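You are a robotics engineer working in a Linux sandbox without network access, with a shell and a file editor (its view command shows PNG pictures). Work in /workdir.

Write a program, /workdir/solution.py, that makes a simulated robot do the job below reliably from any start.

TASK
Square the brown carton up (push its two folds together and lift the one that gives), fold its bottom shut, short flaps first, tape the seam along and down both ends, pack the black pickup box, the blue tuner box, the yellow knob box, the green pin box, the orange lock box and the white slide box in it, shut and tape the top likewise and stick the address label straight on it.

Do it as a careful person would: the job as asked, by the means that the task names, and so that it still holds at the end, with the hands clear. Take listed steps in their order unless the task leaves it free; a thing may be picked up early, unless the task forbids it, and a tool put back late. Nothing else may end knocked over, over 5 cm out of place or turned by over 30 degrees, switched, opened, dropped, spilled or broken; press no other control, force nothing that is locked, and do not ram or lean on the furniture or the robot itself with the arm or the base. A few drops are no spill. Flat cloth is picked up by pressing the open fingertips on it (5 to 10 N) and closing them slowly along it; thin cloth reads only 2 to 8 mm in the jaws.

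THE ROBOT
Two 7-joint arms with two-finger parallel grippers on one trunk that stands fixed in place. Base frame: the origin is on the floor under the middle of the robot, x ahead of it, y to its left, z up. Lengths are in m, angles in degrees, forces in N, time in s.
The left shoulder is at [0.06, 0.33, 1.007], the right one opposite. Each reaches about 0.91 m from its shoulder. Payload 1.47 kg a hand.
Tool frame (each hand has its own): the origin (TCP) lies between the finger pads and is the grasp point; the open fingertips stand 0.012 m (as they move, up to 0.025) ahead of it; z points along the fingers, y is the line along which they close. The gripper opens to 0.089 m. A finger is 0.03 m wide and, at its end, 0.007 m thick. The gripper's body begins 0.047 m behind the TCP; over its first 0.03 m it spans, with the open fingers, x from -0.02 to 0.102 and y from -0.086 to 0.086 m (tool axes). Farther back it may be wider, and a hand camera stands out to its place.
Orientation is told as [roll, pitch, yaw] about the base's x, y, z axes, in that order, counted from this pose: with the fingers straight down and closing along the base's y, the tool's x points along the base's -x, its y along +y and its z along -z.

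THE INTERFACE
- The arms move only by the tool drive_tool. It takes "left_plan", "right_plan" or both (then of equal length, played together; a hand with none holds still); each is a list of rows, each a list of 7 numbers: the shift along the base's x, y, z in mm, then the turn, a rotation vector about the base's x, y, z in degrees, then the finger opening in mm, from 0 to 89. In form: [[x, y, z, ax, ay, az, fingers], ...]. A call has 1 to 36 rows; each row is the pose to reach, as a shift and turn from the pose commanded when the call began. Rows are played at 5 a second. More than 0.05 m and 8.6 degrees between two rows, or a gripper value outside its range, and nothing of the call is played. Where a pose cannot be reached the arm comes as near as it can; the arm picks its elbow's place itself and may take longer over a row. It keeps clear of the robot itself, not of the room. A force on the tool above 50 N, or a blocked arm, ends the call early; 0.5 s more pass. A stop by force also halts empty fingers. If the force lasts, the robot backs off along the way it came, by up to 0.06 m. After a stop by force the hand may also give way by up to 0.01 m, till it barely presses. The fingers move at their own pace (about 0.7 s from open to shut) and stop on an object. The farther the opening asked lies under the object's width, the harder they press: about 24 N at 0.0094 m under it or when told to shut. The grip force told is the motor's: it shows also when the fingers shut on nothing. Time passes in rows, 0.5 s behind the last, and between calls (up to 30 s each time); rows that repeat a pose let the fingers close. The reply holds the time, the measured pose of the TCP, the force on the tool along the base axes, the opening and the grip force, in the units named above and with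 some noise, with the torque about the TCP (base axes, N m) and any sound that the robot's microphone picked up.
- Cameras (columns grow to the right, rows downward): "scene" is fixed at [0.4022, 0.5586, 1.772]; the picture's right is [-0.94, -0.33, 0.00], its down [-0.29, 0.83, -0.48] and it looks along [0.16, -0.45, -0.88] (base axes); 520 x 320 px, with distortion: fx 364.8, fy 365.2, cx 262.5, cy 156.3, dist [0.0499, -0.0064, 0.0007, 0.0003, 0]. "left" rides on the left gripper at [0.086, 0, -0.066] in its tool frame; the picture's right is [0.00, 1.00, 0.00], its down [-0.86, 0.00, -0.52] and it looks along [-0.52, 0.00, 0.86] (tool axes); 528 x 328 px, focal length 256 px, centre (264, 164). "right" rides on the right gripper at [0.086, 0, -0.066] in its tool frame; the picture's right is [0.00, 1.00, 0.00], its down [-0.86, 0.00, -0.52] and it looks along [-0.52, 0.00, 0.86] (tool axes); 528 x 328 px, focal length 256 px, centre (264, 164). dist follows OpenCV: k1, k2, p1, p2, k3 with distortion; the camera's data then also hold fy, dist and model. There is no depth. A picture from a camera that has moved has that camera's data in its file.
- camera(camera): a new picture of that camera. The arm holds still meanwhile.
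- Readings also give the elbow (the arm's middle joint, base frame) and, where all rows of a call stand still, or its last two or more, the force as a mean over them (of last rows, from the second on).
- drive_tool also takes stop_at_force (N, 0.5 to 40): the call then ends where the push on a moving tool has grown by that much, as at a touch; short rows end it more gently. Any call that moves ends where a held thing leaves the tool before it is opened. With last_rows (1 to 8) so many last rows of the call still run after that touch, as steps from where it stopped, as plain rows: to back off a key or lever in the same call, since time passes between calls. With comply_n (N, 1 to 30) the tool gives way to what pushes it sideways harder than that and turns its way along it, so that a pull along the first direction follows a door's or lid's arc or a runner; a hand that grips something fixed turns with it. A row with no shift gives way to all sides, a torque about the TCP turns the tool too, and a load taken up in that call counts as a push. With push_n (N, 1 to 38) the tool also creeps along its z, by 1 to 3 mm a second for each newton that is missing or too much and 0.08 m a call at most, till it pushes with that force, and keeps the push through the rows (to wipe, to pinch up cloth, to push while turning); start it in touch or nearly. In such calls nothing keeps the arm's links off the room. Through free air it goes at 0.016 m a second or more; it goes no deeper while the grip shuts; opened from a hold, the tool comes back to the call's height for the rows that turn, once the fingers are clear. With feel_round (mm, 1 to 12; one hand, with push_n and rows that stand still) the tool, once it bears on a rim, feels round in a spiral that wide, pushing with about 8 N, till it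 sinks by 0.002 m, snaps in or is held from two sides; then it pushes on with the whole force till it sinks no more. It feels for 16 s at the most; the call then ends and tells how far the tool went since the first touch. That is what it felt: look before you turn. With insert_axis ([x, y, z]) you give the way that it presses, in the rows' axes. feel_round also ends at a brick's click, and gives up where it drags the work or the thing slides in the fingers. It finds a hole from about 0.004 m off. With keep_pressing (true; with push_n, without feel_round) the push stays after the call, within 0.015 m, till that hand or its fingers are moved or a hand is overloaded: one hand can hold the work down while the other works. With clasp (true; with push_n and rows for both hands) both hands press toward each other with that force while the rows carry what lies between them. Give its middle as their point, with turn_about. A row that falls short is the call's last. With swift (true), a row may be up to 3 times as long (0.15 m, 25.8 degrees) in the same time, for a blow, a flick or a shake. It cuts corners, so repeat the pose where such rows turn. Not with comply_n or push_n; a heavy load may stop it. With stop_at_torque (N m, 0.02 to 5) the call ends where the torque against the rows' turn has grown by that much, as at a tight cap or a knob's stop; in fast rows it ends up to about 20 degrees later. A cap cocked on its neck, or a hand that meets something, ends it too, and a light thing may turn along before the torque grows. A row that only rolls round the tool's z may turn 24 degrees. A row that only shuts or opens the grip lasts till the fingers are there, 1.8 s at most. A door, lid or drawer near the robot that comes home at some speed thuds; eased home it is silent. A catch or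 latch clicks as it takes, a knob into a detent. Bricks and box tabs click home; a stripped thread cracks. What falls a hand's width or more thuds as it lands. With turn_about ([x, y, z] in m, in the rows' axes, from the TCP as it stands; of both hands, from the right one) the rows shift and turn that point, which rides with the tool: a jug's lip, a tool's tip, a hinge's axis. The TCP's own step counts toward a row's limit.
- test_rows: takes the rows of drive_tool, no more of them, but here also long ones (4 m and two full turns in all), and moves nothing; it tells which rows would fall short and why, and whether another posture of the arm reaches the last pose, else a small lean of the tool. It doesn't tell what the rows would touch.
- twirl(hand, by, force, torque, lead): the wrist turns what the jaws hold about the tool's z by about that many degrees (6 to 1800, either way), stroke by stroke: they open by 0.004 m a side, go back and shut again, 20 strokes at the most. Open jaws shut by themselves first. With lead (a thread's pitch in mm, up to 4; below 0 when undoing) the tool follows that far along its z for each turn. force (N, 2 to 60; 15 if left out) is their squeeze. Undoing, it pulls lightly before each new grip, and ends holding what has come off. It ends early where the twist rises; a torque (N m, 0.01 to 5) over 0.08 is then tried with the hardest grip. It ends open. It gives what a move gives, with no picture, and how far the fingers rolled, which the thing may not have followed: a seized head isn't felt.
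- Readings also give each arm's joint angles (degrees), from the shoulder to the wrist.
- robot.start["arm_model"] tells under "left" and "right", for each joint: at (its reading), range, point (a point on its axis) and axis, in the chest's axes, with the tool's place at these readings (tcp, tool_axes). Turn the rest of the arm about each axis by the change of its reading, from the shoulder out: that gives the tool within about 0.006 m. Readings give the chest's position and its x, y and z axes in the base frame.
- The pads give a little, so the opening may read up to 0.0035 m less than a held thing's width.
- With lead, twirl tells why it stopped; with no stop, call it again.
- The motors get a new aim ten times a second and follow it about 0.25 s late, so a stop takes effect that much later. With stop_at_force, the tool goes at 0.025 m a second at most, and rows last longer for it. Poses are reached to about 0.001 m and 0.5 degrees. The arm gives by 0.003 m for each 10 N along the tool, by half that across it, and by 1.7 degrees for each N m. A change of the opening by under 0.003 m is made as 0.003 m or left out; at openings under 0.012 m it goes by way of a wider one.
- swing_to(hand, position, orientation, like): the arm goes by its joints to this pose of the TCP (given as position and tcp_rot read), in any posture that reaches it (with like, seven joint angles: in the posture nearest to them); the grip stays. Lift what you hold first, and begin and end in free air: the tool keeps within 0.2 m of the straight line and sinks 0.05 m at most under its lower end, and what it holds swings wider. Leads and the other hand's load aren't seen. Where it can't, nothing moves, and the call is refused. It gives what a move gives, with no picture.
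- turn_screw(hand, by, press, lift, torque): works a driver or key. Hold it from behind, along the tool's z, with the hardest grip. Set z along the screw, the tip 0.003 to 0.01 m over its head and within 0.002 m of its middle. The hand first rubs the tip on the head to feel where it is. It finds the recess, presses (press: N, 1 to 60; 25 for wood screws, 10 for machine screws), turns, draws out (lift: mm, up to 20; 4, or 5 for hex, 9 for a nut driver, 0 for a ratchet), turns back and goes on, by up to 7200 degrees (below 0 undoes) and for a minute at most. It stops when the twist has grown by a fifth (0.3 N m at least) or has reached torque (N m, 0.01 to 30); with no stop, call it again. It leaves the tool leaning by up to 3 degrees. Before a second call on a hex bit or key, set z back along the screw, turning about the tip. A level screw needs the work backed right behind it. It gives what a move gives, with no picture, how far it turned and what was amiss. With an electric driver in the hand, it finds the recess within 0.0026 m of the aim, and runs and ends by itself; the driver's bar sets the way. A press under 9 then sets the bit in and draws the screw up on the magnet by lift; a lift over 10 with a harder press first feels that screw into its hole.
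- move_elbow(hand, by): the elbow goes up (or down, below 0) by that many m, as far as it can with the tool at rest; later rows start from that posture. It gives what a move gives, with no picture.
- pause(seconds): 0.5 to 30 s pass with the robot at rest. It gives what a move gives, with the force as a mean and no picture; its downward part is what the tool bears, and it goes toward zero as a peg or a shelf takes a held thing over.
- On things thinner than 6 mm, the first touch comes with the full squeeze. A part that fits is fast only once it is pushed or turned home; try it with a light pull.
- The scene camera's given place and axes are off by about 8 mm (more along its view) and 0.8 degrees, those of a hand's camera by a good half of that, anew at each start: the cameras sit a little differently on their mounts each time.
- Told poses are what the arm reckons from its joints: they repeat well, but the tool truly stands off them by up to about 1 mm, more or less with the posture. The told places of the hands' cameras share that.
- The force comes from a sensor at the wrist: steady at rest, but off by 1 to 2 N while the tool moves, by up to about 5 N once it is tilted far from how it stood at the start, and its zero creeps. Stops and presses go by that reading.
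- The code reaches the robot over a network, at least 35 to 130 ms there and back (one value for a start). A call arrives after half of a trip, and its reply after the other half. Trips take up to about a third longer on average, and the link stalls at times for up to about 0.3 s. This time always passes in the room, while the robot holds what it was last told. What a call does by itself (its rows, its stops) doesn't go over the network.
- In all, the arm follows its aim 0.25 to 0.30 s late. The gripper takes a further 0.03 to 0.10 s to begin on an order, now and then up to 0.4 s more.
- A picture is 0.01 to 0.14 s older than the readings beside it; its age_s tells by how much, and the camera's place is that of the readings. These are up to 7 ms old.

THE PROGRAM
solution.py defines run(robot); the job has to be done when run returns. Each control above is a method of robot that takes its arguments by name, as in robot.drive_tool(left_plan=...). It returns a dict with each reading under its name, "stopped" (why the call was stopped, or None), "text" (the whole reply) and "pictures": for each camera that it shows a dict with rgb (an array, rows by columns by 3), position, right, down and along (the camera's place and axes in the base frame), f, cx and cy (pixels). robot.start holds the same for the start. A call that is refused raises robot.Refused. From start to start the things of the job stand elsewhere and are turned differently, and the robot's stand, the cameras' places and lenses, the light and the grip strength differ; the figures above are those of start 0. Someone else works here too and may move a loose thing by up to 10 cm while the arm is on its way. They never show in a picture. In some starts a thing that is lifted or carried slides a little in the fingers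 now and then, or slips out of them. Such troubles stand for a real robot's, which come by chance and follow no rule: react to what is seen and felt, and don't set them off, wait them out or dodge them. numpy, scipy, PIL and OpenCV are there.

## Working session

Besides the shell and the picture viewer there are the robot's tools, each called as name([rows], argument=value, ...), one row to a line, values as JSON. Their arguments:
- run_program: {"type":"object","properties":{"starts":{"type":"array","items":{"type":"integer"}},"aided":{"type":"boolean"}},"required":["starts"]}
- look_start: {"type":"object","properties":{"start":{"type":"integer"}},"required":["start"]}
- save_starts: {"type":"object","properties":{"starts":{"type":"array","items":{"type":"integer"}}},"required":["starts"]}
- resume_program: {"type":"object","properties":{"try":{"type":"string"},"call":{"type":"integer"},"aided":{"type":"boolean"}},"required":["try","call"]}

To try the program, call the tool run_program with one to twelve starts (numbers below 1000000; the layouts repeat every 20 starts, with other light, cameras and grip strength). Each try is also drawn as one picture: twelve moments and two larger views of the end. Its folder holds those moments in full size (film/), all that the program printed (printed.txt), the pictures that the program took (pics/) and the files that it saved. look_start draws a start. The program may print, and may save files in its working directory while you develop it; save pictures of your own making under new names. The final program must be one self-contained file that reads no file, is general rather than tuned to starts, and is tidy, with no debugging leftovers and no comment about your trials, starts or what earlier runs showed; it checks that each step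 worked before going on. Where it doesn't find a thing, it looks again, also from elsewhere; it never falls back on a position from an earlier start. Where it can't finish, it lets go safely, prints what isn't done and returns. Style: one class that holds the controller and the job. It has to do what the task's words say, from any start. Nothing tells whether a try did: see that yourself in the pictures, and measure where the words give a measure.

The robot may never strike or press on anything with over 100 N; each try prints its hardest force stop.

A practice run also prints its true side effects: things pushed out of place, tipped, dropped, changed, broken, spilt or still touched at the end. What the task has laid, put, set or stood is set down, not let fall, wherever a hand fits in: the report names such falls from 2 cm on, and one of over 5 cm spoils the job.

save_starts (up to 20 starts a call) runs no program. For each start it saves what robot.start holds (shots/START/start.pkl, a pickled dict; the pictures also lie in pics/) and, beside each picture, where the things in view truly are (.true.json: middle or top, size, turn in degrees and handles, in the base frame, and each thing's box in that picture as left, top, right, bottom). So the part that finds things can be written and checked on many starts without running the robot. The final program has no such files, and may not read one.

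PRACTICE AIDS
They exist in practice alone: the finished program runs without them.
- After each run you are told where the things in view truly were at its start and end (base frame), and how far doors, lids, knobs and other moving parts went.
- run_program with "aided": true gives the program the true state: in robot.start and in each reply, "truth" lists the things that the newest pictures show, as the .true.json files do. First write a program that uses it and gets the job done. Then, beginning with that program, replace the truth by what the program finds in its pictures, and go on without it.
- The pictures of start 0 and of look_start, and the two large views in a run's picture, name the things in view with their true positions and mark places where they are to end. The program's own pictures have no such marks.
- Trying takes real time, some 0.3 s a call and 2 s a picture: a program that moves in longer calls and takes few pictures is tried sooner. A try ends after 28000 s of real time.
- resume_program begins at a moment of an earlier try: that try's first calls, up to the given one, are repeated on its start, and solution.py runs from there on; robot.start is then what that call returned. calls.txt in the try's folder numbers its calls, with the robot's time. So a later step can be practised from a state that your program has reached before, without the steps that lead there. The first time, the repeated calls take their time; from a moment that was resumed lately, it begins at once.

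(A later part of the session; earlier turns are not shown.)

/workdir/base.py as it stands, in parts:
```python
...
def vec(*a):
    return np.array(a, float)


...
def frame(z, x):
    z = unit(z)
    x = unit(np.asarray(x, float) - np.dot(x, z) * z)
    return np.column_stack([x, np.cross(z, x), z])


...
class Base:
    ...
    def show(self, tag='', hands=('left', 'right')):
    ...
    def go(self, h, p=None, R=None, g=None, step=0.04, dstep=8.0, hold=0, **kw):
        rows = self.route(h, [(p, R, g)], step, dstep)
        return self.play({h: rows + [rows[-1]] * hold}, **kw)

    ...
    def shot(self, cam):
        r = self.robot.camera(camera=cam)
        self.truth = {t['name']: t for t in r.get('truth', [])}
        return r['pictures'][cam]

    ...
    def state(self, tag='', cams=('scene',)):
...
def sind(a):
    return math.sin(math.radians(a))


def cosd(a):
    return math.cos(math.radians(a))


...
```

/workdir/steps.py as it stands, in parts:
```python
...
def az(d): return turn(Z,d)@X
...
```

```bash
cd /workdir; echo ------; cat base.py; echo ------; cat steps.py; echo ------; cat solution.py
```

```text
------
import math
import re
import numpy as np
import cv2
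from scipy.spatial.transform import Rotation as Rot

DOWN = np.diag([-1.0, 1.0, -1.0])
X, Y, Z = np.eye(3)
CAM_AT = np.array([0.086, 0, -0.066])
CAM_AXES = np.array([[0, 1, 0], [-0.8563, 0, -0.5165], [-0.5165, 0, 0.8563]]).T


def vec(*a):
    return np.array(a, float)


def unit(v):
    v = np.asarray(v, float)
    return v / np.linalg.norm(v)


def turn(axis, deg):
    return Rot.from_rotvec(unit(axis) * math.radians(deg)).as_matrix()


def rpy(r, p, y):
    return Rot.from_euler('xyz', [r, p, y], degrees=True).as_matrix() @ DOWN


def to_rpy(R):
    return Rot.from_matrix(R @ DOWN).as_euler('xyz', degrees=True)


def frame(z, x):
    z = unit(z)
    x = unit(np.asarray(x, float) - np.dot(x, z) * z)
    return np.column_stack([x, np.cross(z, x), z])


def rotvec(R):
    return np.degrees(Rot.from_matrix(R).as_rotvec())


class Base:
    def __init__(self, robot):
        self.robot = robot
        self.last = robot.start if 'left_position' in robot.start else robot.pause(seconds=0.5)
        self.p, self.R, self.g = {}, {}, {}
        for h in ('left', 'right'):
            self.sync(h)
            self.g[h] = min(89.0, self.last[h + '_grip_width'] * 1000)

    def sync(self, h):
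        self.p[h] = np.array(self.last[h + '_position'], float)
        self.R[h] = rpy(*self.last[h + '_tcp_rot'])

    def pos(self, h):
        return np.array(self.last[h + '_position'], float)

    def rot(self, h):
        return rpy(*self.last[h + '_tcp_rot'])

    def force(self, h):
        return np.array(self.last[h + '_ft_force'], float)

    def show(self, tag='', hands=('left', 'right')):
        r = self.last
        s = f"[{tag}] t={r['clock']} stop={r.get('stopped')}"
        for h in hands:
            s += f"\n   {h[0]} p={r[h+'_position']} rot={r[h+'_tcp_rot']} F={r[h+'_ft_force']} T={r[h+'_torque']} w={r[h+'_grip_width']} gf={r[h+'_grip_force']} q={r[h+'_joint angles']}"
        extra = [l for l in r['text'].split('\n') if not l.startswith(('left_', 'right_', 'chest', 'clock')) and 'allow a turn' not in l]
        if extra:
            s += '\n   ' + ' | '.join(extra)
        print(s)

    def play(self, paths, **kw):
        """paths: hand -> list of (p, R, opening)."""
        n = max(len(v) for v in paths.values())
        paths = {h: v + [v[-1]] * (n - len(v)) for h, v in paths.items()}
        k = 0
        while k < n:
            args = {}
            for h, v in paths.items():
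                args[h + '_plan'] = [[*map(float, (p - self.p[h]) * 1000), *map(float, rotvec(R @ self.R[h].T)), float(g)] for p, R, g in v[k:k + 36]]
            self.last = self.robot.drive_tool(**args, **kw)
            for h, v in paths.items():
                self.p[h], self.R[h], self.g[h] = v[k:k + 36][-1]
            why = self.last['stopped']
            if why or 'push_n' in kw or 'comply_n' in kw:
                for h in (('left', 'right') if why and 'measured one' in self.last['text'] and len(paths) > 1 else paths):
                    self.sync(h)
            else:
                for h in paths:
                    if np.linalg.norm(self.pos(h) - self.p[h]) > 0.03 or np.linalg.norm(rotvec(self.rot(h) @ self.R[h].T)) > 4:
                        print('   !! off', h, np.round(self.pos(h) - self.p[h], 4), np.round(rotvec(self.rot(h) @ self.R[h].T), 1))
                if 'out of reach' in self.last['text']:
                    self.show('reach')
                    raise SystemError('reach')
                    for h in paths:
                        self.sync(h)
            if why and 'left the tool' in self.last['text']:
                row = int(re.search(r'stopped in row (\d+)', self.last['text']).group(1))
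                print('   (left the tool, row %d of %d)' % (k + row, n))
                k += row - 1
                pre = {h: self.line(self.now(h), v[k]) for h, v in paths.items()}
                m = max(len(v) for v in pre.values())
                paths = {h: self.line(self.now(h), v[k], n=m) + v[k + 1:] for h, v in paths.items()}
                k, n = 0, len(next(iter(paths.values())))
                continue
            if why and 'stop_at_force' not in kw and 'stop_at_torque' not in kw:
                self.show('stop')
                raise SystemError('stop')
            if why:
                break
            k += 36
        return self.last

    def line(self, a, b, step=0.04, dstep=8.0, n=None):
        (p0, R0, g0), (p1, R1, g1) = a, b
        rv = rotvec(R1 @ R0.T)
        if n is None:
            n = max(1, math.ceil(np.linalg.norm(p1 - p0) / step), math.ceil(np.linalg.norm(rv) / dstep))
        return [(p0 + (p1 - p0) * k / n, Rot.from_rotvec(np.radians(rv) * k / n).as_matrix() @ R0, g1) for k in range(1, n + 1)]

    def now(self, h):
        return self.p[h], self.R[h], self.g[h]

    def pose(self, h, p=None, R=None, g=None, prev=None):
        prev = prev or self.now(h)
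        return (prev[0] if p is None else np.asarray(p, float), prev[1] if R is None else R, prev[2] if g is None else g)

    def route(self, h, ways, step=0.04, dstep=8.0):
        out, cur = [], self.now(h)
        for w in ways:
            nxt = self.pose(h, *w, prev=cur)
            out += self.line(cur, nxt, step, dstep)
            cur = nxt
        return out

    def go(self, h, p=None, R=None, g=None, step=0.04, dstep=8.0, hold=0, **kw):
        rows = self.route(h, [(p, R, g)], step, dstep)
        return self.play({h: rows + [rows[-1]] * hold}, **kw)

    def via(self, h, ways, step=0.04, dstep=8.0, hold=0, **kw):
        rows = self.route(h, ways, step, dstep)
        return self.play({h: rows + [rows[-1]] * hold}, **kw)

    def both(self, left, right, step=0.04, dstep=8.0, **kw):
        a, b = self.pose('left', *left), self.pose('right', *right)
        n = max(len(self.line(self.now('left'), a, step, dstep)), len(self.line(self.now('right'), b, step, dstep)))
        return self.play({'left': self.line(self.now('left'), a, n=n), 'right': self.line(self.now('right'), b, n=n)}, **kw)

    def shot(self, cam):
        r = self.robot.camera(camera=cam)
        self.truth = {t['name']: t for t in r.get('truth', [])}
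        return r['pictures'][cam]

    def cam_pose(self, target, dist, az, el):
        """Tool pose whose camera looks at target along azimuth az, el degrees below level."""
        along = turn(Z, az) @ turn(Y, el) @ X
        right = turn(Z, az) @ Y
        C = np.column_stack([right, np.cross(along, right), along])
        R = C @ CAM_AXES.T
        return np.asarray(target) - along * dist - R @ CAM_AT, R

    def swing(self, h, p, R, like=None):
        kw = {} if like is None else {'like': [float(a) for a in like]}
        self.last = self.robot.swing_to(hand=h, position=[float(a) for a in p], orientation=[float(a) for a in to_rpy(R)], **kw)
        self.sync(h)
        return self.last

    def state(self, tag='', cams=('scene',)):
        T = {}
        for c in cams:
            self.shot(c)
            T.update(self.truth)
        self.truth = T
        c = T.get('brown carton', {})
        short = lambda n: ''.join(w[0] for w in n.split()[2:])
        print(f"<{tag}> t={self.last['clock']} carton {c.get('centre')} yaw {c.get('yaw')} tilt {c.get('tilt')} |", ' '.join(f"{short(n)}={t['now']:.0f}" for n, t in T.items() if 'now' in t))
        return T

    def brief(self, tag='', hands=('left', 'right')):
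        r = self.last
        s = f"[{tag}] t={r['clock']}"
        for h in hands:
            s += f" {h[0]}: p={r[h+'_position']} F={r[h+'_ft_force']}"
        extra = [l for l in r['text'].split('\n') if not l.startswith(('left_', 'right_', 'chest', 'clock')) and 'allow a turn' not in l]
        print(s, ' | '.join(extra))


def tip(g):
    return 0.012 - 0.042 + math.sqrt(0.055 ** 2 - (0.035465 - (0.089 - g / 1000) / 2) ** 2)


def sind(a):
    return math.sin(math.radians(a))


def cosd(a):
    return math.cos(math.radians(a))


def about(pose, c, R, shift=(0, 0, 0)):
    return (c + R @ (pose[0] - c) + np.asarray(shift), R @ pose[1], pose[2])
------
from base import *
TOP=0.85
def square(b,c,u):
    a=np.cross(Z,u)
    RL=lambda t: frame(sind(t)*u-cosd(t)*Z,u); RR=frame(-Z,-u)
    L=lambda s,z,t: (c+s*u+z*Z-RL(t)@vec(-0.015,0,tip(0))-u*0.03*cosd(t),RL(t),0)
    Rr=lambda s,z: (c+s*u+z*Z-RR@vec(0.015,0,tip(0)),RR,0)
    b.both(L(-0.115,0.06,2),Rr(0.25,0.06))
    b.both(L(-0.115,0.01,2),Rr(0.255,0.004),step=0.02)
    b.both(L(-0.106,0.0015,2),Rr(0.244,0.002),step=0.003)
    d=0
    for k in range(5):
        f=np.dot(b.force('right'),u)
        if f>32: break
        d+=(34-f)*0.00055
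        b.both(L(-0.105+d,0.0015+0.05*d,2),Rr(0.245-d,0.002-0.1*d),step=0.004)
    def rows(th):
        p=d*np.interp(th,[12,35],[1,0]); tl=np.interp(th,[35,85],[2,52])
        lift=0.03*(sind(tl)-sind(2))
        al=math.degrees(math.asin(lift/0.21))
        s=0.105+0.14*cosd(th-al); z=0.14*sind(th-al)
        return L(-0.105+p,0.0015+0.05*p,tl),Rr(s-p,0.002-0.1*p+max(0,z-0.005))
    r=[rows(t) for t in [4,6,8,10,12,15,18,21,25,30,35,*np.arange(40,106,5),*np.arange(100,39,-5)]]
    b.play({'left':[x[0] for x in r],'right':[x[1] for x in r]})
    b.both((b.p['left']-u*0.02,),(b.p['right']+u*0.02,))
    b.both((b.p['left']+Z*0.12-a*0.03,),(b.p['right']+Z*0.15,))
def az(d): return turn(Z,d)@X
from kin import posture,swivel,ARM
def settle(b,h,p,R,g=None,sw=25):
    q,c=posture(h,p,R,sw)
    if c>=100: print('   !! no posture',h,p)
    b.swing(h,p,R,like=q)
    got=np.array(b.last[h+'_joint angles'])
    if abs(got-q).max()>6: print('   posture asked',np.round(q),'got',np.round(got))
    if g is not None and abs(g-b.g[h])>1: b.go(h,g=g,hold=2)
def touch(R,point,n,g=0):
    """TCP at which the shut fingertips rest on the plane through point with normal n"""
    m=R.T@n
    return point+n*(0.015*abs(m[0])+(0.007+g/2000)*abs(m[1]))-R[:,2]*tip(g)
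GR=frame(vec(1,0,-1),X); GP=vec(-0.0547,-0.0175,-0.0045); ROLLER=vec(0.140,-0.049,0)
def gun(p,d,lean):
    """roller centre at p, travel d, handle leaning ahead by lean"""
    gx=-(cosd(lean)*Z+sind(lean)*d); gz=np.cross(Z,d); G=np.column_stack([gx,np.cross(gz,gx),gz])
    return p+G@(GP-ROLLER),G@GR,0
------
import sys; sys.path.insert(0,'/workdir')
from steps import *
def run(robot):
    b=Base(robot); b.show('there',['right'])
    b.go('right',g=0,hold=3); b.show('grip',['right']); b.shot('right')
    for k in range(5):
        b.go('right',b.p['right']+Z*0.006,hold=1); r=b.last; print(r['right_ft_force'],r['right_torque'],r['right_grip_width'],r['right_grip_force']); b.shot('right'); print(b.truth.get('red tape gun'))
    b.shot('scene')
```

```bash
cd /workdir; cat kin.py; echo -----; cat geo.py; echo ----; cat mont.py; ls runs; tail -30 runs/031_start14/calls.txt
```

```text
import pickle, numpy as np
from base import *
S=pickle.load(open('/workdir/shots/0/start.pkl','rb'))
class Arm:
    def __init__(s,h,start=S):
        m=start['arm_model'][h]; c=np.array(start['chest position'])
        s.at=np.array(m['at']); s.rng=np.array(m['range']); s.pt=np.array(m['point'])+c; s.ax=np.array([unit(a) for a in m['axis']])
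        s.tcp=np.array(m['tcp'])+c; U,_,V=np.linalg.svd(np.array(m['tool_axes']).T); s.R=U@V
    def fk(s,q):
        R=np.eye(3); t=np.zeros(3); P=[];A=[]
        Rs=Rot.from_rotvec(s.ax*np.radians(q-s.at)[:,None]).as_matrix()
        for i in range(7):
            P.append(R@s.pt[i]+t); A.append(R@s.ax[i])
            t=R@(s.pt[i]-Rs[i]@s.pt[i])+t; R=R@Rs[i]
        return R@s.tcp+t,R@s.R,np.array(P),np.array(A)
    def ik(s,p,R,q,it=60,margin=3):
        q=np.array(q,float)
        for _ in range(it):
            pp,RR,P,A=s.fk(q)
            e=np.r_[p-pp,0.25*Rot.from_matrix(R@RR.T).as_rotvec()]
            if np.linalg.norm(e)<3e-4: break
            J=np.vstack([np.cross(A,pp-P).T,0.25*A.T])
            for _ in range(3):
                dq=np.degrees(J.T@np.linalg.solve(J@J.T+1e-4*np.eye(6),e))
                bad=((q<=s.rng[:,0]+margin)&(dq<0))|((q>=s.rng[:,1]-margin)&(dq>0))
                if not bad.any(): break
                J[:,bad]=0
            dq*=min(1,20/max(1e-9,abs(dq).max()))
            q=np.clip(q+dq,s.rng[:,0]+margin,s.rng[:,1]-margin)
        return q,np.linalg.norm(e)
ARM={h:Arm(h) for h in ('left','right')}
if False:
    print(ARM['right'].fk(np.array([126.2,-48.3,-125.2,63.6,-37.0,88.6,13.4]))[0],'vs [0.6343, -0.5876, 0.9582]')
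    print(to_rpy(ARM['right'].fk(np.array([126.2,-48.3,-125.2,63.6,-37.0,88.6,13.4]))[1]))
def swivel(h,P):
    n=unit(P[5]-P[1]); up=unit(Z-n*n[2]); side=np.cross(up,n)*(1 if h=='left' else -1)
    e=P[3]-P[1]
    return math.degrees(math.atan2(e@side,e@up))
def posture(h,p,R,sw=25,seeds=None):
    """joint angles that reach the pose with the elbow swung out by about sw degrees"""
    A=ARM[h]; best=None
    az=math.degrees(math.atan2(p[1]-A.pt[0][1],p[0]-A.pt[0][0]))*(-1 if h=='left' else 1)
    for q in seeds or [[az,0,0,90,j5,j6,j7] for j5,j6 in ((0,80),(70,40),(-70,40),(0,-30)) for j7 in (-120,0,120)]:
        q=np.array(q,float)
        for it in range(60):
            pp,RR,P,AX=A.fk(q)
            e=np.r_[p-pp,0.25*Rot.from_matrix(R@RR.T).as_rotvec()]
            J=np.vstack([np.cross(AX,pp-P).T,0.25*AX.T])
            dq=np.degrees(J.T@np.linalg.solve(J@J.T+1e-4*np.eye(6),e))
            nul=np.linalg.svd(J)[2][-1]
            cost=lambda q: ((swivel(h,A.fk(q)[2])-sw)/30)**2+np.sum(np.clip(1-np.minimum(q-A.rng[:,0],A.rng[:,1]-q)/35,0,None)**2)*4
            c0,c1,c2=cost(q),cost(q+nul*2),cost(q-nul*2)
            st=float(np.clip(-(c1-c2)/max(c1+c2-2*c0,1e-3),-8,8)) if it<45 else 0
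            dq=dq*min(1,25/max(1e-9,abs(dq).max()))+nul*st
            q=np.clip(q+dq,A.rng[:,0]+2,A.rng[:,1]-2)
            if np.linalg.norm(e)<3e-4 and abs(st)<0.3: break
        c=cost(q)+(100 if np.linalg.norm(e)>1e-3 else 0)+abs(q[4])/400
        if best is None or c<best[0]: best=(c,q)
    return best[1],best[0]
-----
import json, cv2, numpy as np
def load(path):
    p=json.load(open(path.replace('.png','.json')))
    for k in ('position','right','down','along'): p[k]=np.array(p[k])
    p['rgb']=cv2.imread(path)[:,:,::-1].copy()
    return p
def project(pic,P):
    d=np.asarray(P,float)-pic['position']
    z=d@pic['along']; x=d@pic['right']/z; y=d@pic['down']/z
    if 'dist' in pic:
        k1,k2,p1,p2,k3=pic['dist']; r=x*x+y*y; s=1+r*(k1+r*(k2+r*k3))
        x,y=x*s+2*p1*x*y+p2*(r+2*x*x), y*s+p1*(r+2*y*y)+2*p2*x*y
    return np.stack([pic['cx']+pic['f']*x,pic['cy']+pic.get('fy',pic['f'])*y],-1)
def ray(pic,u,v):
    x=(u-pic['cx'])/pic['f']; y=(v-pic['cy'])/pic.get('fy',pic['f'])
    if 'dist' in pic:
        x,y=cv2.undistortPoints(np.array([[[x,y]]],float),np.eye(3),np.array(pic['dist']))[0,0]
    return pic['along']+x*pic['right']+y*pic['down']
def hit(pic,u,v,z):
    r=ray(pic,u,v); return pic['position']+r*(z-pic['position'][2])/r[2]
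def tri(obs):
    A=np.zeros((3,3)); b=np.zeros(3)
    for pic,u,v in obs:
        r=ray(pic,u,v); r/=np.linalg.norm(r); M=np.eye(3)-np.outer(r,r); A+=M; b+=M@pic['position']
    return np.linalg.solve(A,b)
def plane(pic,o,ex,ey,a,b,res):
    """image of plane o+s*ex+t*ey; columns s in a, rows t in b"""
    s=np.arange(a[0],a[1],res); t=np.arange(b[0],b[1],res)
    P=np.asarray(o)+s[None,:,None]*np.asarray(ex)+t[:,None,None]*np.asarray(ey)
    uv=project(pic,P).astype(np.float32)-0.5
    return cv2.remap(pic['rgb'],uv[...,0],uv[...,1],cv2.INTER_CUBIC)
def grid(im,a,b,res,step=0.01):
    im=im.copy(); ov=im.copy()
    for s in np.arange(np.ceil(a[0]/step)*step,a[1],step):
        c=int(round((s-a[0])/res)); cv2.line(ov,(c,0),(c,im.shape[0]),(0,255,255),1)
        if round(s/step)%2==0: cv2.putText(im,'%d'%round(s*1000),(c-10,10),0,0.35,(255,255,255),1)
    for t in np.arange(np.ceil(b[0]/step)*step,b[1],step):
        c=int(round((t-b[0])/res)); cv2.line(ov,(0,c),(im.shape[1],c),(0,255,255),1)
        if round(t/step)%2==0: cv2.putText(im,'%d'%round(t*1000),(0,c+4),0,0.35,(255,255,255),1)
    return cv2.addWeighted(im,0.85,ov,0.15,0)
def save(name,rgb): cv2.imwrite(name,np.ascontiguousarray(rgb[:,:,::-1]))
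----
import sys,cv2,numpy as np,pickle
def mont(ims,cols,scale=1):
    h=max(i.shape[0] for i in ims); w=max(i.shape[1] for i in ims)
    rows=(len(ims)+cols-1)//cols
    M=np.zeros((rows*h,cols*w,3),np.uint8)
    for k,i in enumerate(ims):
        M[k//cols*h:k//cols*h+i.shape[0],k%cols*w:k%cols*w+i.shape[1]]=i
    if scale!=1: M=cv2.resize(M,None,fx=scale,fy=scale,interpolation=cv2.INTER_CUBIC if scale>1 else cv2.INTER_AREA)
    return M
if __name__=='__main__':
    out,cols,scale=sys.argv[1],int(sys.argv[2]),float(sys.argv[3])
    ims=[]
    for f in sys.argv[4:]:
        i=cv2.imread(f); cv2.putText(i,'/'.join(f.split('/')[-3:]).replace('pics/',''),(4,14),0,0.45,(0,255,255),1); ims.append(i)
    cv2.imwrite(out,mont(ims,cols,scale))
002_start6
003_start0
004_start0
005_start14
006_start14
007_start14
008_start14
009_start14
010_start14
011_start14
012_start6
013_start6
014_start6
015_start6
016_start14
017_start14
018_start14
019_start14
020_start14
021_start14
022_start14
023_start14
024_start14
025_start14
026_start14
027_start14
028_start14
029_start14
030_start14
031_start14
79 145.7 s camera
80 145.8 s camera
81 146.7 s drive_tool
82 146.8 s camera
83 146.9 s camera
84 148.9 s drive_tool
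85 149.0 s camera
86 149.2 s camera
87 150.3 s drive_tool
88 150.4 s camera
89 150.6 s camera
90 150.7 s camera
91 151.9 s drive_tool
92 152.8 s drive_tool
93 156.0 s drive_tool
94 156.1 s camera
95 156.2 s camera
96 158.1 s drive_tool
97 159.1 s drive_tool
98 159.2 s camera
99 159.3 s camera
100 161.4 s drive_tool
101 166.1 s swing_to
102 167.7 s drive_tool
103 169.6 s drive_tool
104 171.4 s drive_tool
105 173.5 s drive_tool
106 175.7 s drive_tool
107 175.8 s camera
108 175.9 s camera
```

resume_program(try="runs/031_start14", call=103, aided=true)

```text
start 14: the program ran to its end; ended at 178 s after 13 calls; force stops 0; side effects: sh carton back bottom is still touched; sh gun is still touched; picture: runs/032_start14/film.png
truly, at the start (base frame, m): brown carton middle [0.464, -0.237, 0.852], turned -79.0 degrees; black pickup box middle [0.36, -0.028, 0.866], turned -79.0 degrees; brown carton inside top [0.425, -0.244, 0.923], turned -79.0 degrees; blue tuner box middle [0.362, 0.112, 0.865], turned -70.0 degrees; yellow knob box middle [0.375, 0.217, 0.863], turned 93.0 degrees; green pin box middle [0.451, 0.009, 0.861], turned 152.0 degrees; orange lock box middle [0.543, 0.042, 0.863], turned -96.0 degrees; white slide box middle [0.478, 0.148, 0.865], turned 162.0 degrees; address label middle [0.62, -0.111, 0.932], turned -90.0 degrees; brown carton left bottom flap middle [0.381, -0.217, 0.858], turned to 0.0 degrees (shut 90.0, open 0.0); brown carton front bottom flap middle [0.384, -0.252, 0.852], turned to 0.0 degrees (shut 90.0, open 0.0); brown carton left wall middle [0.457, -0.203, 0.858], turned to 2.0 degrees (shut 90.0, open 0.0); brown carton back bottom flap middle [0.41, -0.39, 0.861], turned to 0.0 degrees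 (shut 90.0, open 0.0); brown carton left top flap middle [0.533, -0.188, 0.858], turned to 0.0 degrees (shut 90.0, open 0.0); brown carton back wall middle [0.49, -0.375, 0.861], turned to 178.0 degrees (shut 90.0, open 0.0); brown carton right bottom flap middle [0.42, -0.423, 0.854], turned to -0.0 degrees (shut 90.0, open 0.0)
truly, at the end (base frame, m): brown carton middle [0.39, -0.343, 0.966], turned -56.0 degrees; black pickup box middle [0.36, -0.028, 0.866], turned -79.0 degrees; brown carton inside top [0.45, -0.303, 1.006], turned -56.0 degrees; blue tuner box middle [0.362, 0.112, 0.865], turned -70.0 degrees; yellow knob box middle [0.375, 0.217, 0.863], turned 93.0 degrees; green pin box middle [0.451, 0.009, 0.861], turned 152.0 degrees; white slide box middle [0.478, 0.148, 0.865], turned 162.0 degrees; address label middle [0.62, -0.111, 0.932], turned -90.0 degrees; brown carton left bottom flap middle [0.41, -0.247, 1.007], turned to 91.6 degrees (shut 90.0, open 0.0); brown carton back bottom flap middle [0.483, -0.288, 1.012], turned to 90.3 degrees (shut 90.0, open 0.0); brown carton front bottom flap middle [0.413, -0.328, 1.035], turned to 49.0 degrees (shut 90.0, open 0.0); red tape gun middle [0.509, -0.581, 0.905], turned -3.0 degrees; brown carton left wall middle [0.392, -0.217, 0.966], turned to 87.2 degrees (shut 90.0, open 0.0); brown carton back wall middle [0.513, -0.268, 0.966], turned to 92.8 degrees (shut 90.0, open 0.0); brown carton right bottom flap middle [0.493, -0.363, 1.008], turned to 90.0 degrees (shut 90.0, open 0.0); brown carton right wall middle [0.512, -0.394, 0.966], turned to 87.2 degrees (shut 90.0, open 0.0)
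truly, parts that move: brown carton left bottom flap turns from 90 (shut) to 0 (open) degrees: 0 at the start, 0 to 91.7 on the way, 91.6 at the end; brown carton front bottom flap turns from 90 (shut) to 0 (open) degrees: 0 at the start, 0 to 88.1 on the way, 49 at the end; brown carton left wall turns from 90 (shut) to 0 (open) degrees: 2 at the start, 2 to 87.3 on the way, 87.2 at the end; brown carton back bottom flap turns from 90 (shut) to 0 (open) degrees: 0 at the start, 0 to 90.3 on the way, 90.3 at the end; brown carton left top flap turns from 90 (shut) to 0 (open) degrees: 0 at the start, 0 to 0 on the way, 0 at the end; brown carton back wall turns from 90 (shut) to 0 (open) degrees: 178 at the start, 92.7 to 178 on the way, 92.8 at the end; brown carton right bottom flap turns from 90 (shut) to 0 (open) degrees: -0 at the start, -0 to 90 on the way, 90 at the end; brown carton right wall turns from 90 (shut) to 0 (open) degrees: 87.3 at the start, 87.2 to 87.3 on the way, 87.2 at the end
[there] t=169.7 stop=None
   r p=[0.4555, -0.5954, 0.88] rot=[0.1, 42.0, 177.1] F=[0.3, 0.6, -0.3] T=[-0.08, 0.01, -0.06] w=0.0451 gf=0.1 q=[47.1, -31.5, -94.8, 151.7, -24.7, -2.9, -28.7]
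[grip] t=171.5 stop=None
   r p=[0.4551, -0.5954, 0.8812] rot=[0.3, 42.0, 177.3] F=[0.1, 0.3, 0.4] T=[0.03, 0.04, -0.03] w=0.0221 gf=25.1 q=[46.7, -31.4, -94.4, 151.7, -24.8, -2.7, -28.6]
[0.5, 0.8, -4.2] [-0.16, 0.37, -0.09] 0.0221 25.2
{'name': 'red tape gun', 'centre': [0.508, -0.582, 0.882], 'size': [0.307, 0.125, 0.058], 'yaw': -3.0, 'tilt': 1, 'foot_top_z': [0.85, 0.915], 'handles': [[0.414, -0.595, 0.884]]}
[0.2, 0.5, -4.0] [-0.1, 0.36, -0.03] 0.0221 25.3
{'name': 'red tape gun', 'centre': [0.508, -0.581, 0.889], 'size': [0.307, 0.125, 0.058], 'yaw': -3.0, 'tilt': 3, 'foot_top_z': [0.852, 0.925], 'handles': [[0.414, -0.594, 0.893]]}
[0.5, 0.8, -4.5] [-0.16, 0.35, -0.09] 0.0221 25.0
{'name': 'red tape gun', 'centre': [0.509, -0.581, 0.893], 'size': [0.307, 0.125, 0.058], 'yaw': -3.0, 'tilt': 5, 'foot_top_z': [0.85, 0.936], 'handles': [[0.415, -0.594, 0.901]]}
[0.3, 0.6, -4.2] [-0.14, 0.35, -0.07] 0.0221 25.1
{'name': 'red tape gun', 'centre': [0.509, -0.581, 0.899], 'size': [0.307, 0.125, 0.058], 'yaw': -3.0, 'tilt': 5, 'foot_top_z': [0.856, 0.942], 'handles': [[0.415, -0.594, 0.907]]}
[0.6, 0.6, -3.9] [-0.14, 0.42, -0.07] 0.0221 25.4
{'name': 'red tape gun', 'centre': [0.509, -0.581, 0.905], 'size': [0.307, 0.125, 0.058], 'yaw': -3.0, 'tilt': 5, 'foot_top_z': [0.862, 0.948], 'handles': [[0.415, -0.594, 0.914]]}
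```

```bash
cd /workdir; cat runs/031_start14/solution.py; cat runs/030_start14/solution.py
```

```text
import sys; sys.path.insert(0,'/workdir')
from steps import *
def run(robot):
    b=Base(robot)
    C=vec(0.4565,-0.301,1.012); u=az(-56); a=np.cross(Z,u); H=0.0717; s=-0.03
    RR=frame(sind(35)*a-cosd(35)*Z,u)
    def fin(phi,up=0):
        i=a; w=sind(phi)*i+cosd(phi)*Z; n=-cosd(phi)*i+sind(phi)*Z
        return touch(RR,C+u*s-i*H+w*0.04+n*0.002,n)+Z*up,RR,0
    b.go('left',b.p['left']+a*0.008,step=0.004)
    b.go('right',*fin(35)); b.play({'right':[fin(t) for t in range(40,101,5)]}); b.brief('front'); T=b.state('',('left','scene'))
    C=np.array(T['brown carton inside']['top']); off=np.dot(b.p['left']-C,a); print(off)
    b.via('left',[(b.p['left']+Z*0.003,),(b.p['left']+Z*0.003-a*off,),(b.p['left']-a*off-Z*0.002,)],step=0.005)
    b.go('right',b.p['right']+Z*0.05-a*0.05); b.brief('alone'); b.state('',('left','scene'))
    gx=az(-3); c=vec(0.508,-0.579,0.879); be=42
    p=c+turn(Z,-3)@vec(-0.052,-0.019,0.001); R=frame(sind(be)*gx-cosd(be)*Z,gx)
    b.go('right',vec(0.40,-0.58,1.08)); settle(b,'right',p+Z*0.12,R,45,sw=40); b.go('right',p,step=0.02); b.go('right',g=0,hold=3)
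    b.go('right',p+Z*0.15,step=0.02,hold=1); T=b.state('',('right','scene')); print(T.get('red tape gun')); b.show('',['right'])
import sys; sys.path.insert(0,'/workdir')
from steps import *
def run(robot):
    b=Base(robot)
    C=vec(0.4685,-0.293,1.012); u=az(-56); a=np.cross(Z,u); H=0.0717; s=-0.03
    RL=frame(sind(30)*u-cosd(30)*Z,a); RR=frame(sind(35)*a-cosd(35)*Z,u)
    def fin(sg,phi,up=0,r=None):
        i=-a*sg; R=RL if sg>0 else RR
        w=sind(phi)*i+cosd(phi)*Z; n=-cosd(phi)*i+sind(phi)*Z
        r=r or (np.interp(phi,[0,90],[0.052,0.05]) if sg>0 else np.interp(phi,[0,90],[0.052,0.035]))
        return touch(R,C+u*s-i*H+w*r+n*0.002,n)+Z*up,R,0
    b.both((b.p['left']+Z*0.08,),(b.p['right']+Z*0.08,))
    b.both(fin(1,-18,0.06),fin(-1,-18,0.06)); b.both(fin(1,-15),fin(-1,-15))
    def arc(t0,t1,hold=0):
        ts=list(np.linspace(t0,t1,int(abs(t1-t0)/6)+2)[1:])+[t1]*hold
        b.play({'left':[fin(1,t) for t in ts],'right':[fin(-1,t) for t in ts]}); b.brief('flap %d'%t1); b.state('',('left','scene'))
    arc(-15,45); arc(45,80); arc(80,92); arc(92,96)
    b.via('left',[(b.p['left']+Z*0.005,),(b.p['left']+Z*0.005-a*0.0217,),(b.p['left']-a*0.0217,)],step=0.005); b.brief('slid'); b.state('',('left','scene'))
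    b.go('right',b.p['right']+Z*0.05-a*0.05); b.brief('alone'); b.state('',('left','scene','right'))
```

```bash
cd /workdir; tail -3 runs/032_start14/calls.txt; cat > solution.py <<'EOF'
import sys; sys.path.insert(0,'/workdir')
from steps import *
def run(robot):
    b=Base(robot); b.g['right']=0; b.g['left']=0
    for k in range(3):
        b.go('right',b.p['right']+Z*0.05,step=0.01); r=b.last; print(r['right_ft_force'],r['right_torque'],r['right_grip_width'],r['right_grip_force'])
    b.shot('right'); print(b.truth.get('red tape gun')); b.show('',['right'])
    C=vec(0.450,-0.303,1.012); u=az(-56); a=np.cross(Z,u)
    RL=frame(sind(30)*u-cosd(30)*Z,-u)
    b.go('left',b.p['left']+Z*0.09,step=0.02)
    print(b.last['left_tcp_rot'])
    T=b.state('',('left','scene')); print(T['brown carton inside'])
EOF
```

```text
114 177.5 s drive_tool
115 177.6 s camera
116 177.7 s camera
```

resume_program(try="runs/032_start14", call=116, aided=true)

```text
start 14: the program crashed; ended at 186 s after 7 calls; force stops 0; side effects: sh gun is still touched; picture: runs/033_start14/film.png
truly, at the start (base frame, m): brown carton middle [0.464, -0.237, 0.852], turned -79.0 degrees; black pickup box middle [0.36, -0.028, 0.866], turned -79.0 degrees; brown carton inside top [0.425, -0.244, 0.923], turned -79.0 degrees; blue tuner box middle [0.362, 0.112, 0.865], turned -70.0 degrees; yellow knob box middle [0.375, 0.217, 0.863], turned 93.0 degrees; green pin box middle [0.451, 0.009, 0.861], turned 152.0 degrees; orange lock box middle [0.543, 0.042, 0.863], turned -96.0 degrees; white slide box middle [0.478, 0.148, 0.865], turned 162.0 degrees; address label middle [0.62, -0.111, 0.932], turned -90.0 degrees; brown carton left bottom flap middle [0.381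, -0.217, 0.858], turned to 0.0 degrees (shut 90.0, open 0.0); brown carton front bottom flap middle [0.384, -0.252, 0.852], turned to 0.0 degrees (shut 90.0, open 0.0); brown carton left wall middle [0.457, -0.203, 0.858], turned to 2.0 degrees (shut 90.0, open 0.0); brown carton back bottom flap middle [0.41, -0.39, 0.861], turned to 0.0 degrees (shut 90.0, open 0.0); brown carton left top flap middle [0.533, -0.188, 0.858], turned to 0.0 degrees (shut 90.0, open 0.0); brown carton back wall middle [0.49, -0.375, 0.861], turned to 178.0 degrees (shut 90.0, open 0.0); brown carton right bottom flap middle [0.42, -0.423, 0.854], turned to -0.0 degrees (shut 90.0, open 0.0)
truly, at the end (base frame, m): brown carton middle [0.388, -0.344, 0.966], turned -55.0 degrees; black pickup box middle [0.36, -0.028, 0.866], turned -79.0 degrees; blue tuner box middle [0.362, 0.112, 0.865], turned -70.0 degrees; yellow knob box middle [0.375, 0.217, 0.863], turned 93.0 degrees; green pin box middle [0.451, 0.009, 0.861], turned 152.0 degrees; orange lock box middle [0.543, 0.042, 0.863], turned -96.0 degrees; white slide box middle [0.478, 0.148, 0.865], turned 162.0 degrees; address label middle [0.62, -0.111, 0.932], turned -90.0 degrees; red tape gun middle [0.502, -0.582, 1.009], turned -3.0 degrees; brown carton back bottom flap middle [0.486, -0.284, 1.033], turned to 53.2 degrees (shut 90.0, open 0.0); brown carton front bottom flap middle [0.41, -0.329, 1.036], turned to 48.9 degrees (shut 90.0, open 0.0); brown carton left bottom flap middle [0.407, -0.248, 1.007], turned to 91.6 degrees (shut 90.0, open 0.0); brown carton right bottom flap middle [0.491, -0.363, 1.009], turned to 89.3 degrees (shut 90.0, open 0.0); brown carton left wall middle [0.388, -0.218, 0.966],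 turned to 87.2 degrees (shut 90.0, open 0.0); brown carton back wall middle [0.51, -0.268, 0.966], turned to 92.8 degrees (shut 90.0, open 0.0); brown carton right wall middle [0.51, -0.394, 0.966], turned to 87.2 degrees (shut 90.0, open 0.0)
truly, parts that move: brown carton left bottom flap turns from 90 (shut) to 0 (open) degrees: 0 at the start, 0 to 91.6 on the way, 91.6 at the end; brown carton front bottom flap turns from 90 (shut) to 0 (open) degrees: 0 at the start, 0 to 49 on the way, 48.9 at the end; brown carton left wall turns from 90 (shut) to 0 (open) degrees: 2 at the start, 2 to 87.2 on the way, 87.2 at the end; brown carton back bottom flap turns from 90 (shut) to 0 (open) degrees: 0 at the start, 0 to 90.3 on the way, 53.2 at the end; brown carton left top flap turns from 90 (shut) to 0 (open) degrees: 0 at the start, 0 to 0 on the way, 0 at the end; brown carton back wall turns from 90 (shut) to 0 (open) degrees: 178 at the start, 92.8 to 178 on the way, 92.8 at the end; brown carton right bottom flap turns from 90 (shut) to 0 (open) degrees: -0 at the start, -0 to 90 on the way, 89.3 at the end; brown carton right wall turns from 90 (shut) to 0 (open) degrees: 87.2 at the start, 87.2 to 87.2 on the way, 87.2 at the end
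[0.6, 0.4, -3.3] [-0.19, 0.16, -0.06] 0.0275 11.4
[0.2, 0.5, -4.2] [-0.14, 0.32, -0.06] 0.0221 24.9
[0.6, 0.6, -4.3] [-0.15, 0.33, -0.07] 0.0221 25.2
{'name': 'red tape gun', 'centre': [0.502, -0.582, 1.009], 'size': [0.307, 0.125, 0.058], 'yaw': -3.0, 'tilt': 28, 'foot_top_z': [0.911, 1.108], 'handles': [[0.419, -0.594, 1.054]]}
[] t=183.5 stop=None
   r p=[0.4554, -0.5959, 1.0611] rot=[-0.1, 41.8, 176.9] F=[0.6, 0.6, -4.3] T=[-0.15, 0.33, -0.07] w=0.0221 gf=25.2 q=[22.1, -42.4, -56.4, 138.6, -23.1, 31.4, -18.8]
[29.8, -0.2, -146.0]
<> t=185.3 carton [0.388, -0.344, 0.966] yaw -55.0 tilt 90 | bbf=53 fbf=49 lbf=92 rbf=89 lw=87 bw=93 rw=87 btf=0
Traceback (most recent call last):
  File "solution.py", line 12, in run
    T=b.state('',('left','scene')); print(T['brown carton inside'])
                                          ~^^^^^^^^^^^^^^^^^^^^^^^
KeyError: 'brown carton inside'
```

```bash
cd /workdir; ls runs/033_start14/pics runs/032_start14/pics; python mont.py v/m.png 2 1 $(ls runs/032_start14/pics/*right.png | tail -1) $(ls runs/033_start14/pics/*.png | tail -3)
```

```text
runs/032_start14/pics:
137_right.json
137_right.png
139_right.json
139_right.png
141_right.json
141_right.png
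143_right.json
143_right.png
145_right.json
145_right.png
148_right.json
148_right.png
149_scene.json
149_scene.png

runs/033_start14/pics:
151_scene.json
151_scene.png
155_right.json
155_right.png
157_left.json
157_left.png
158_scene.json
158_scene.png
```

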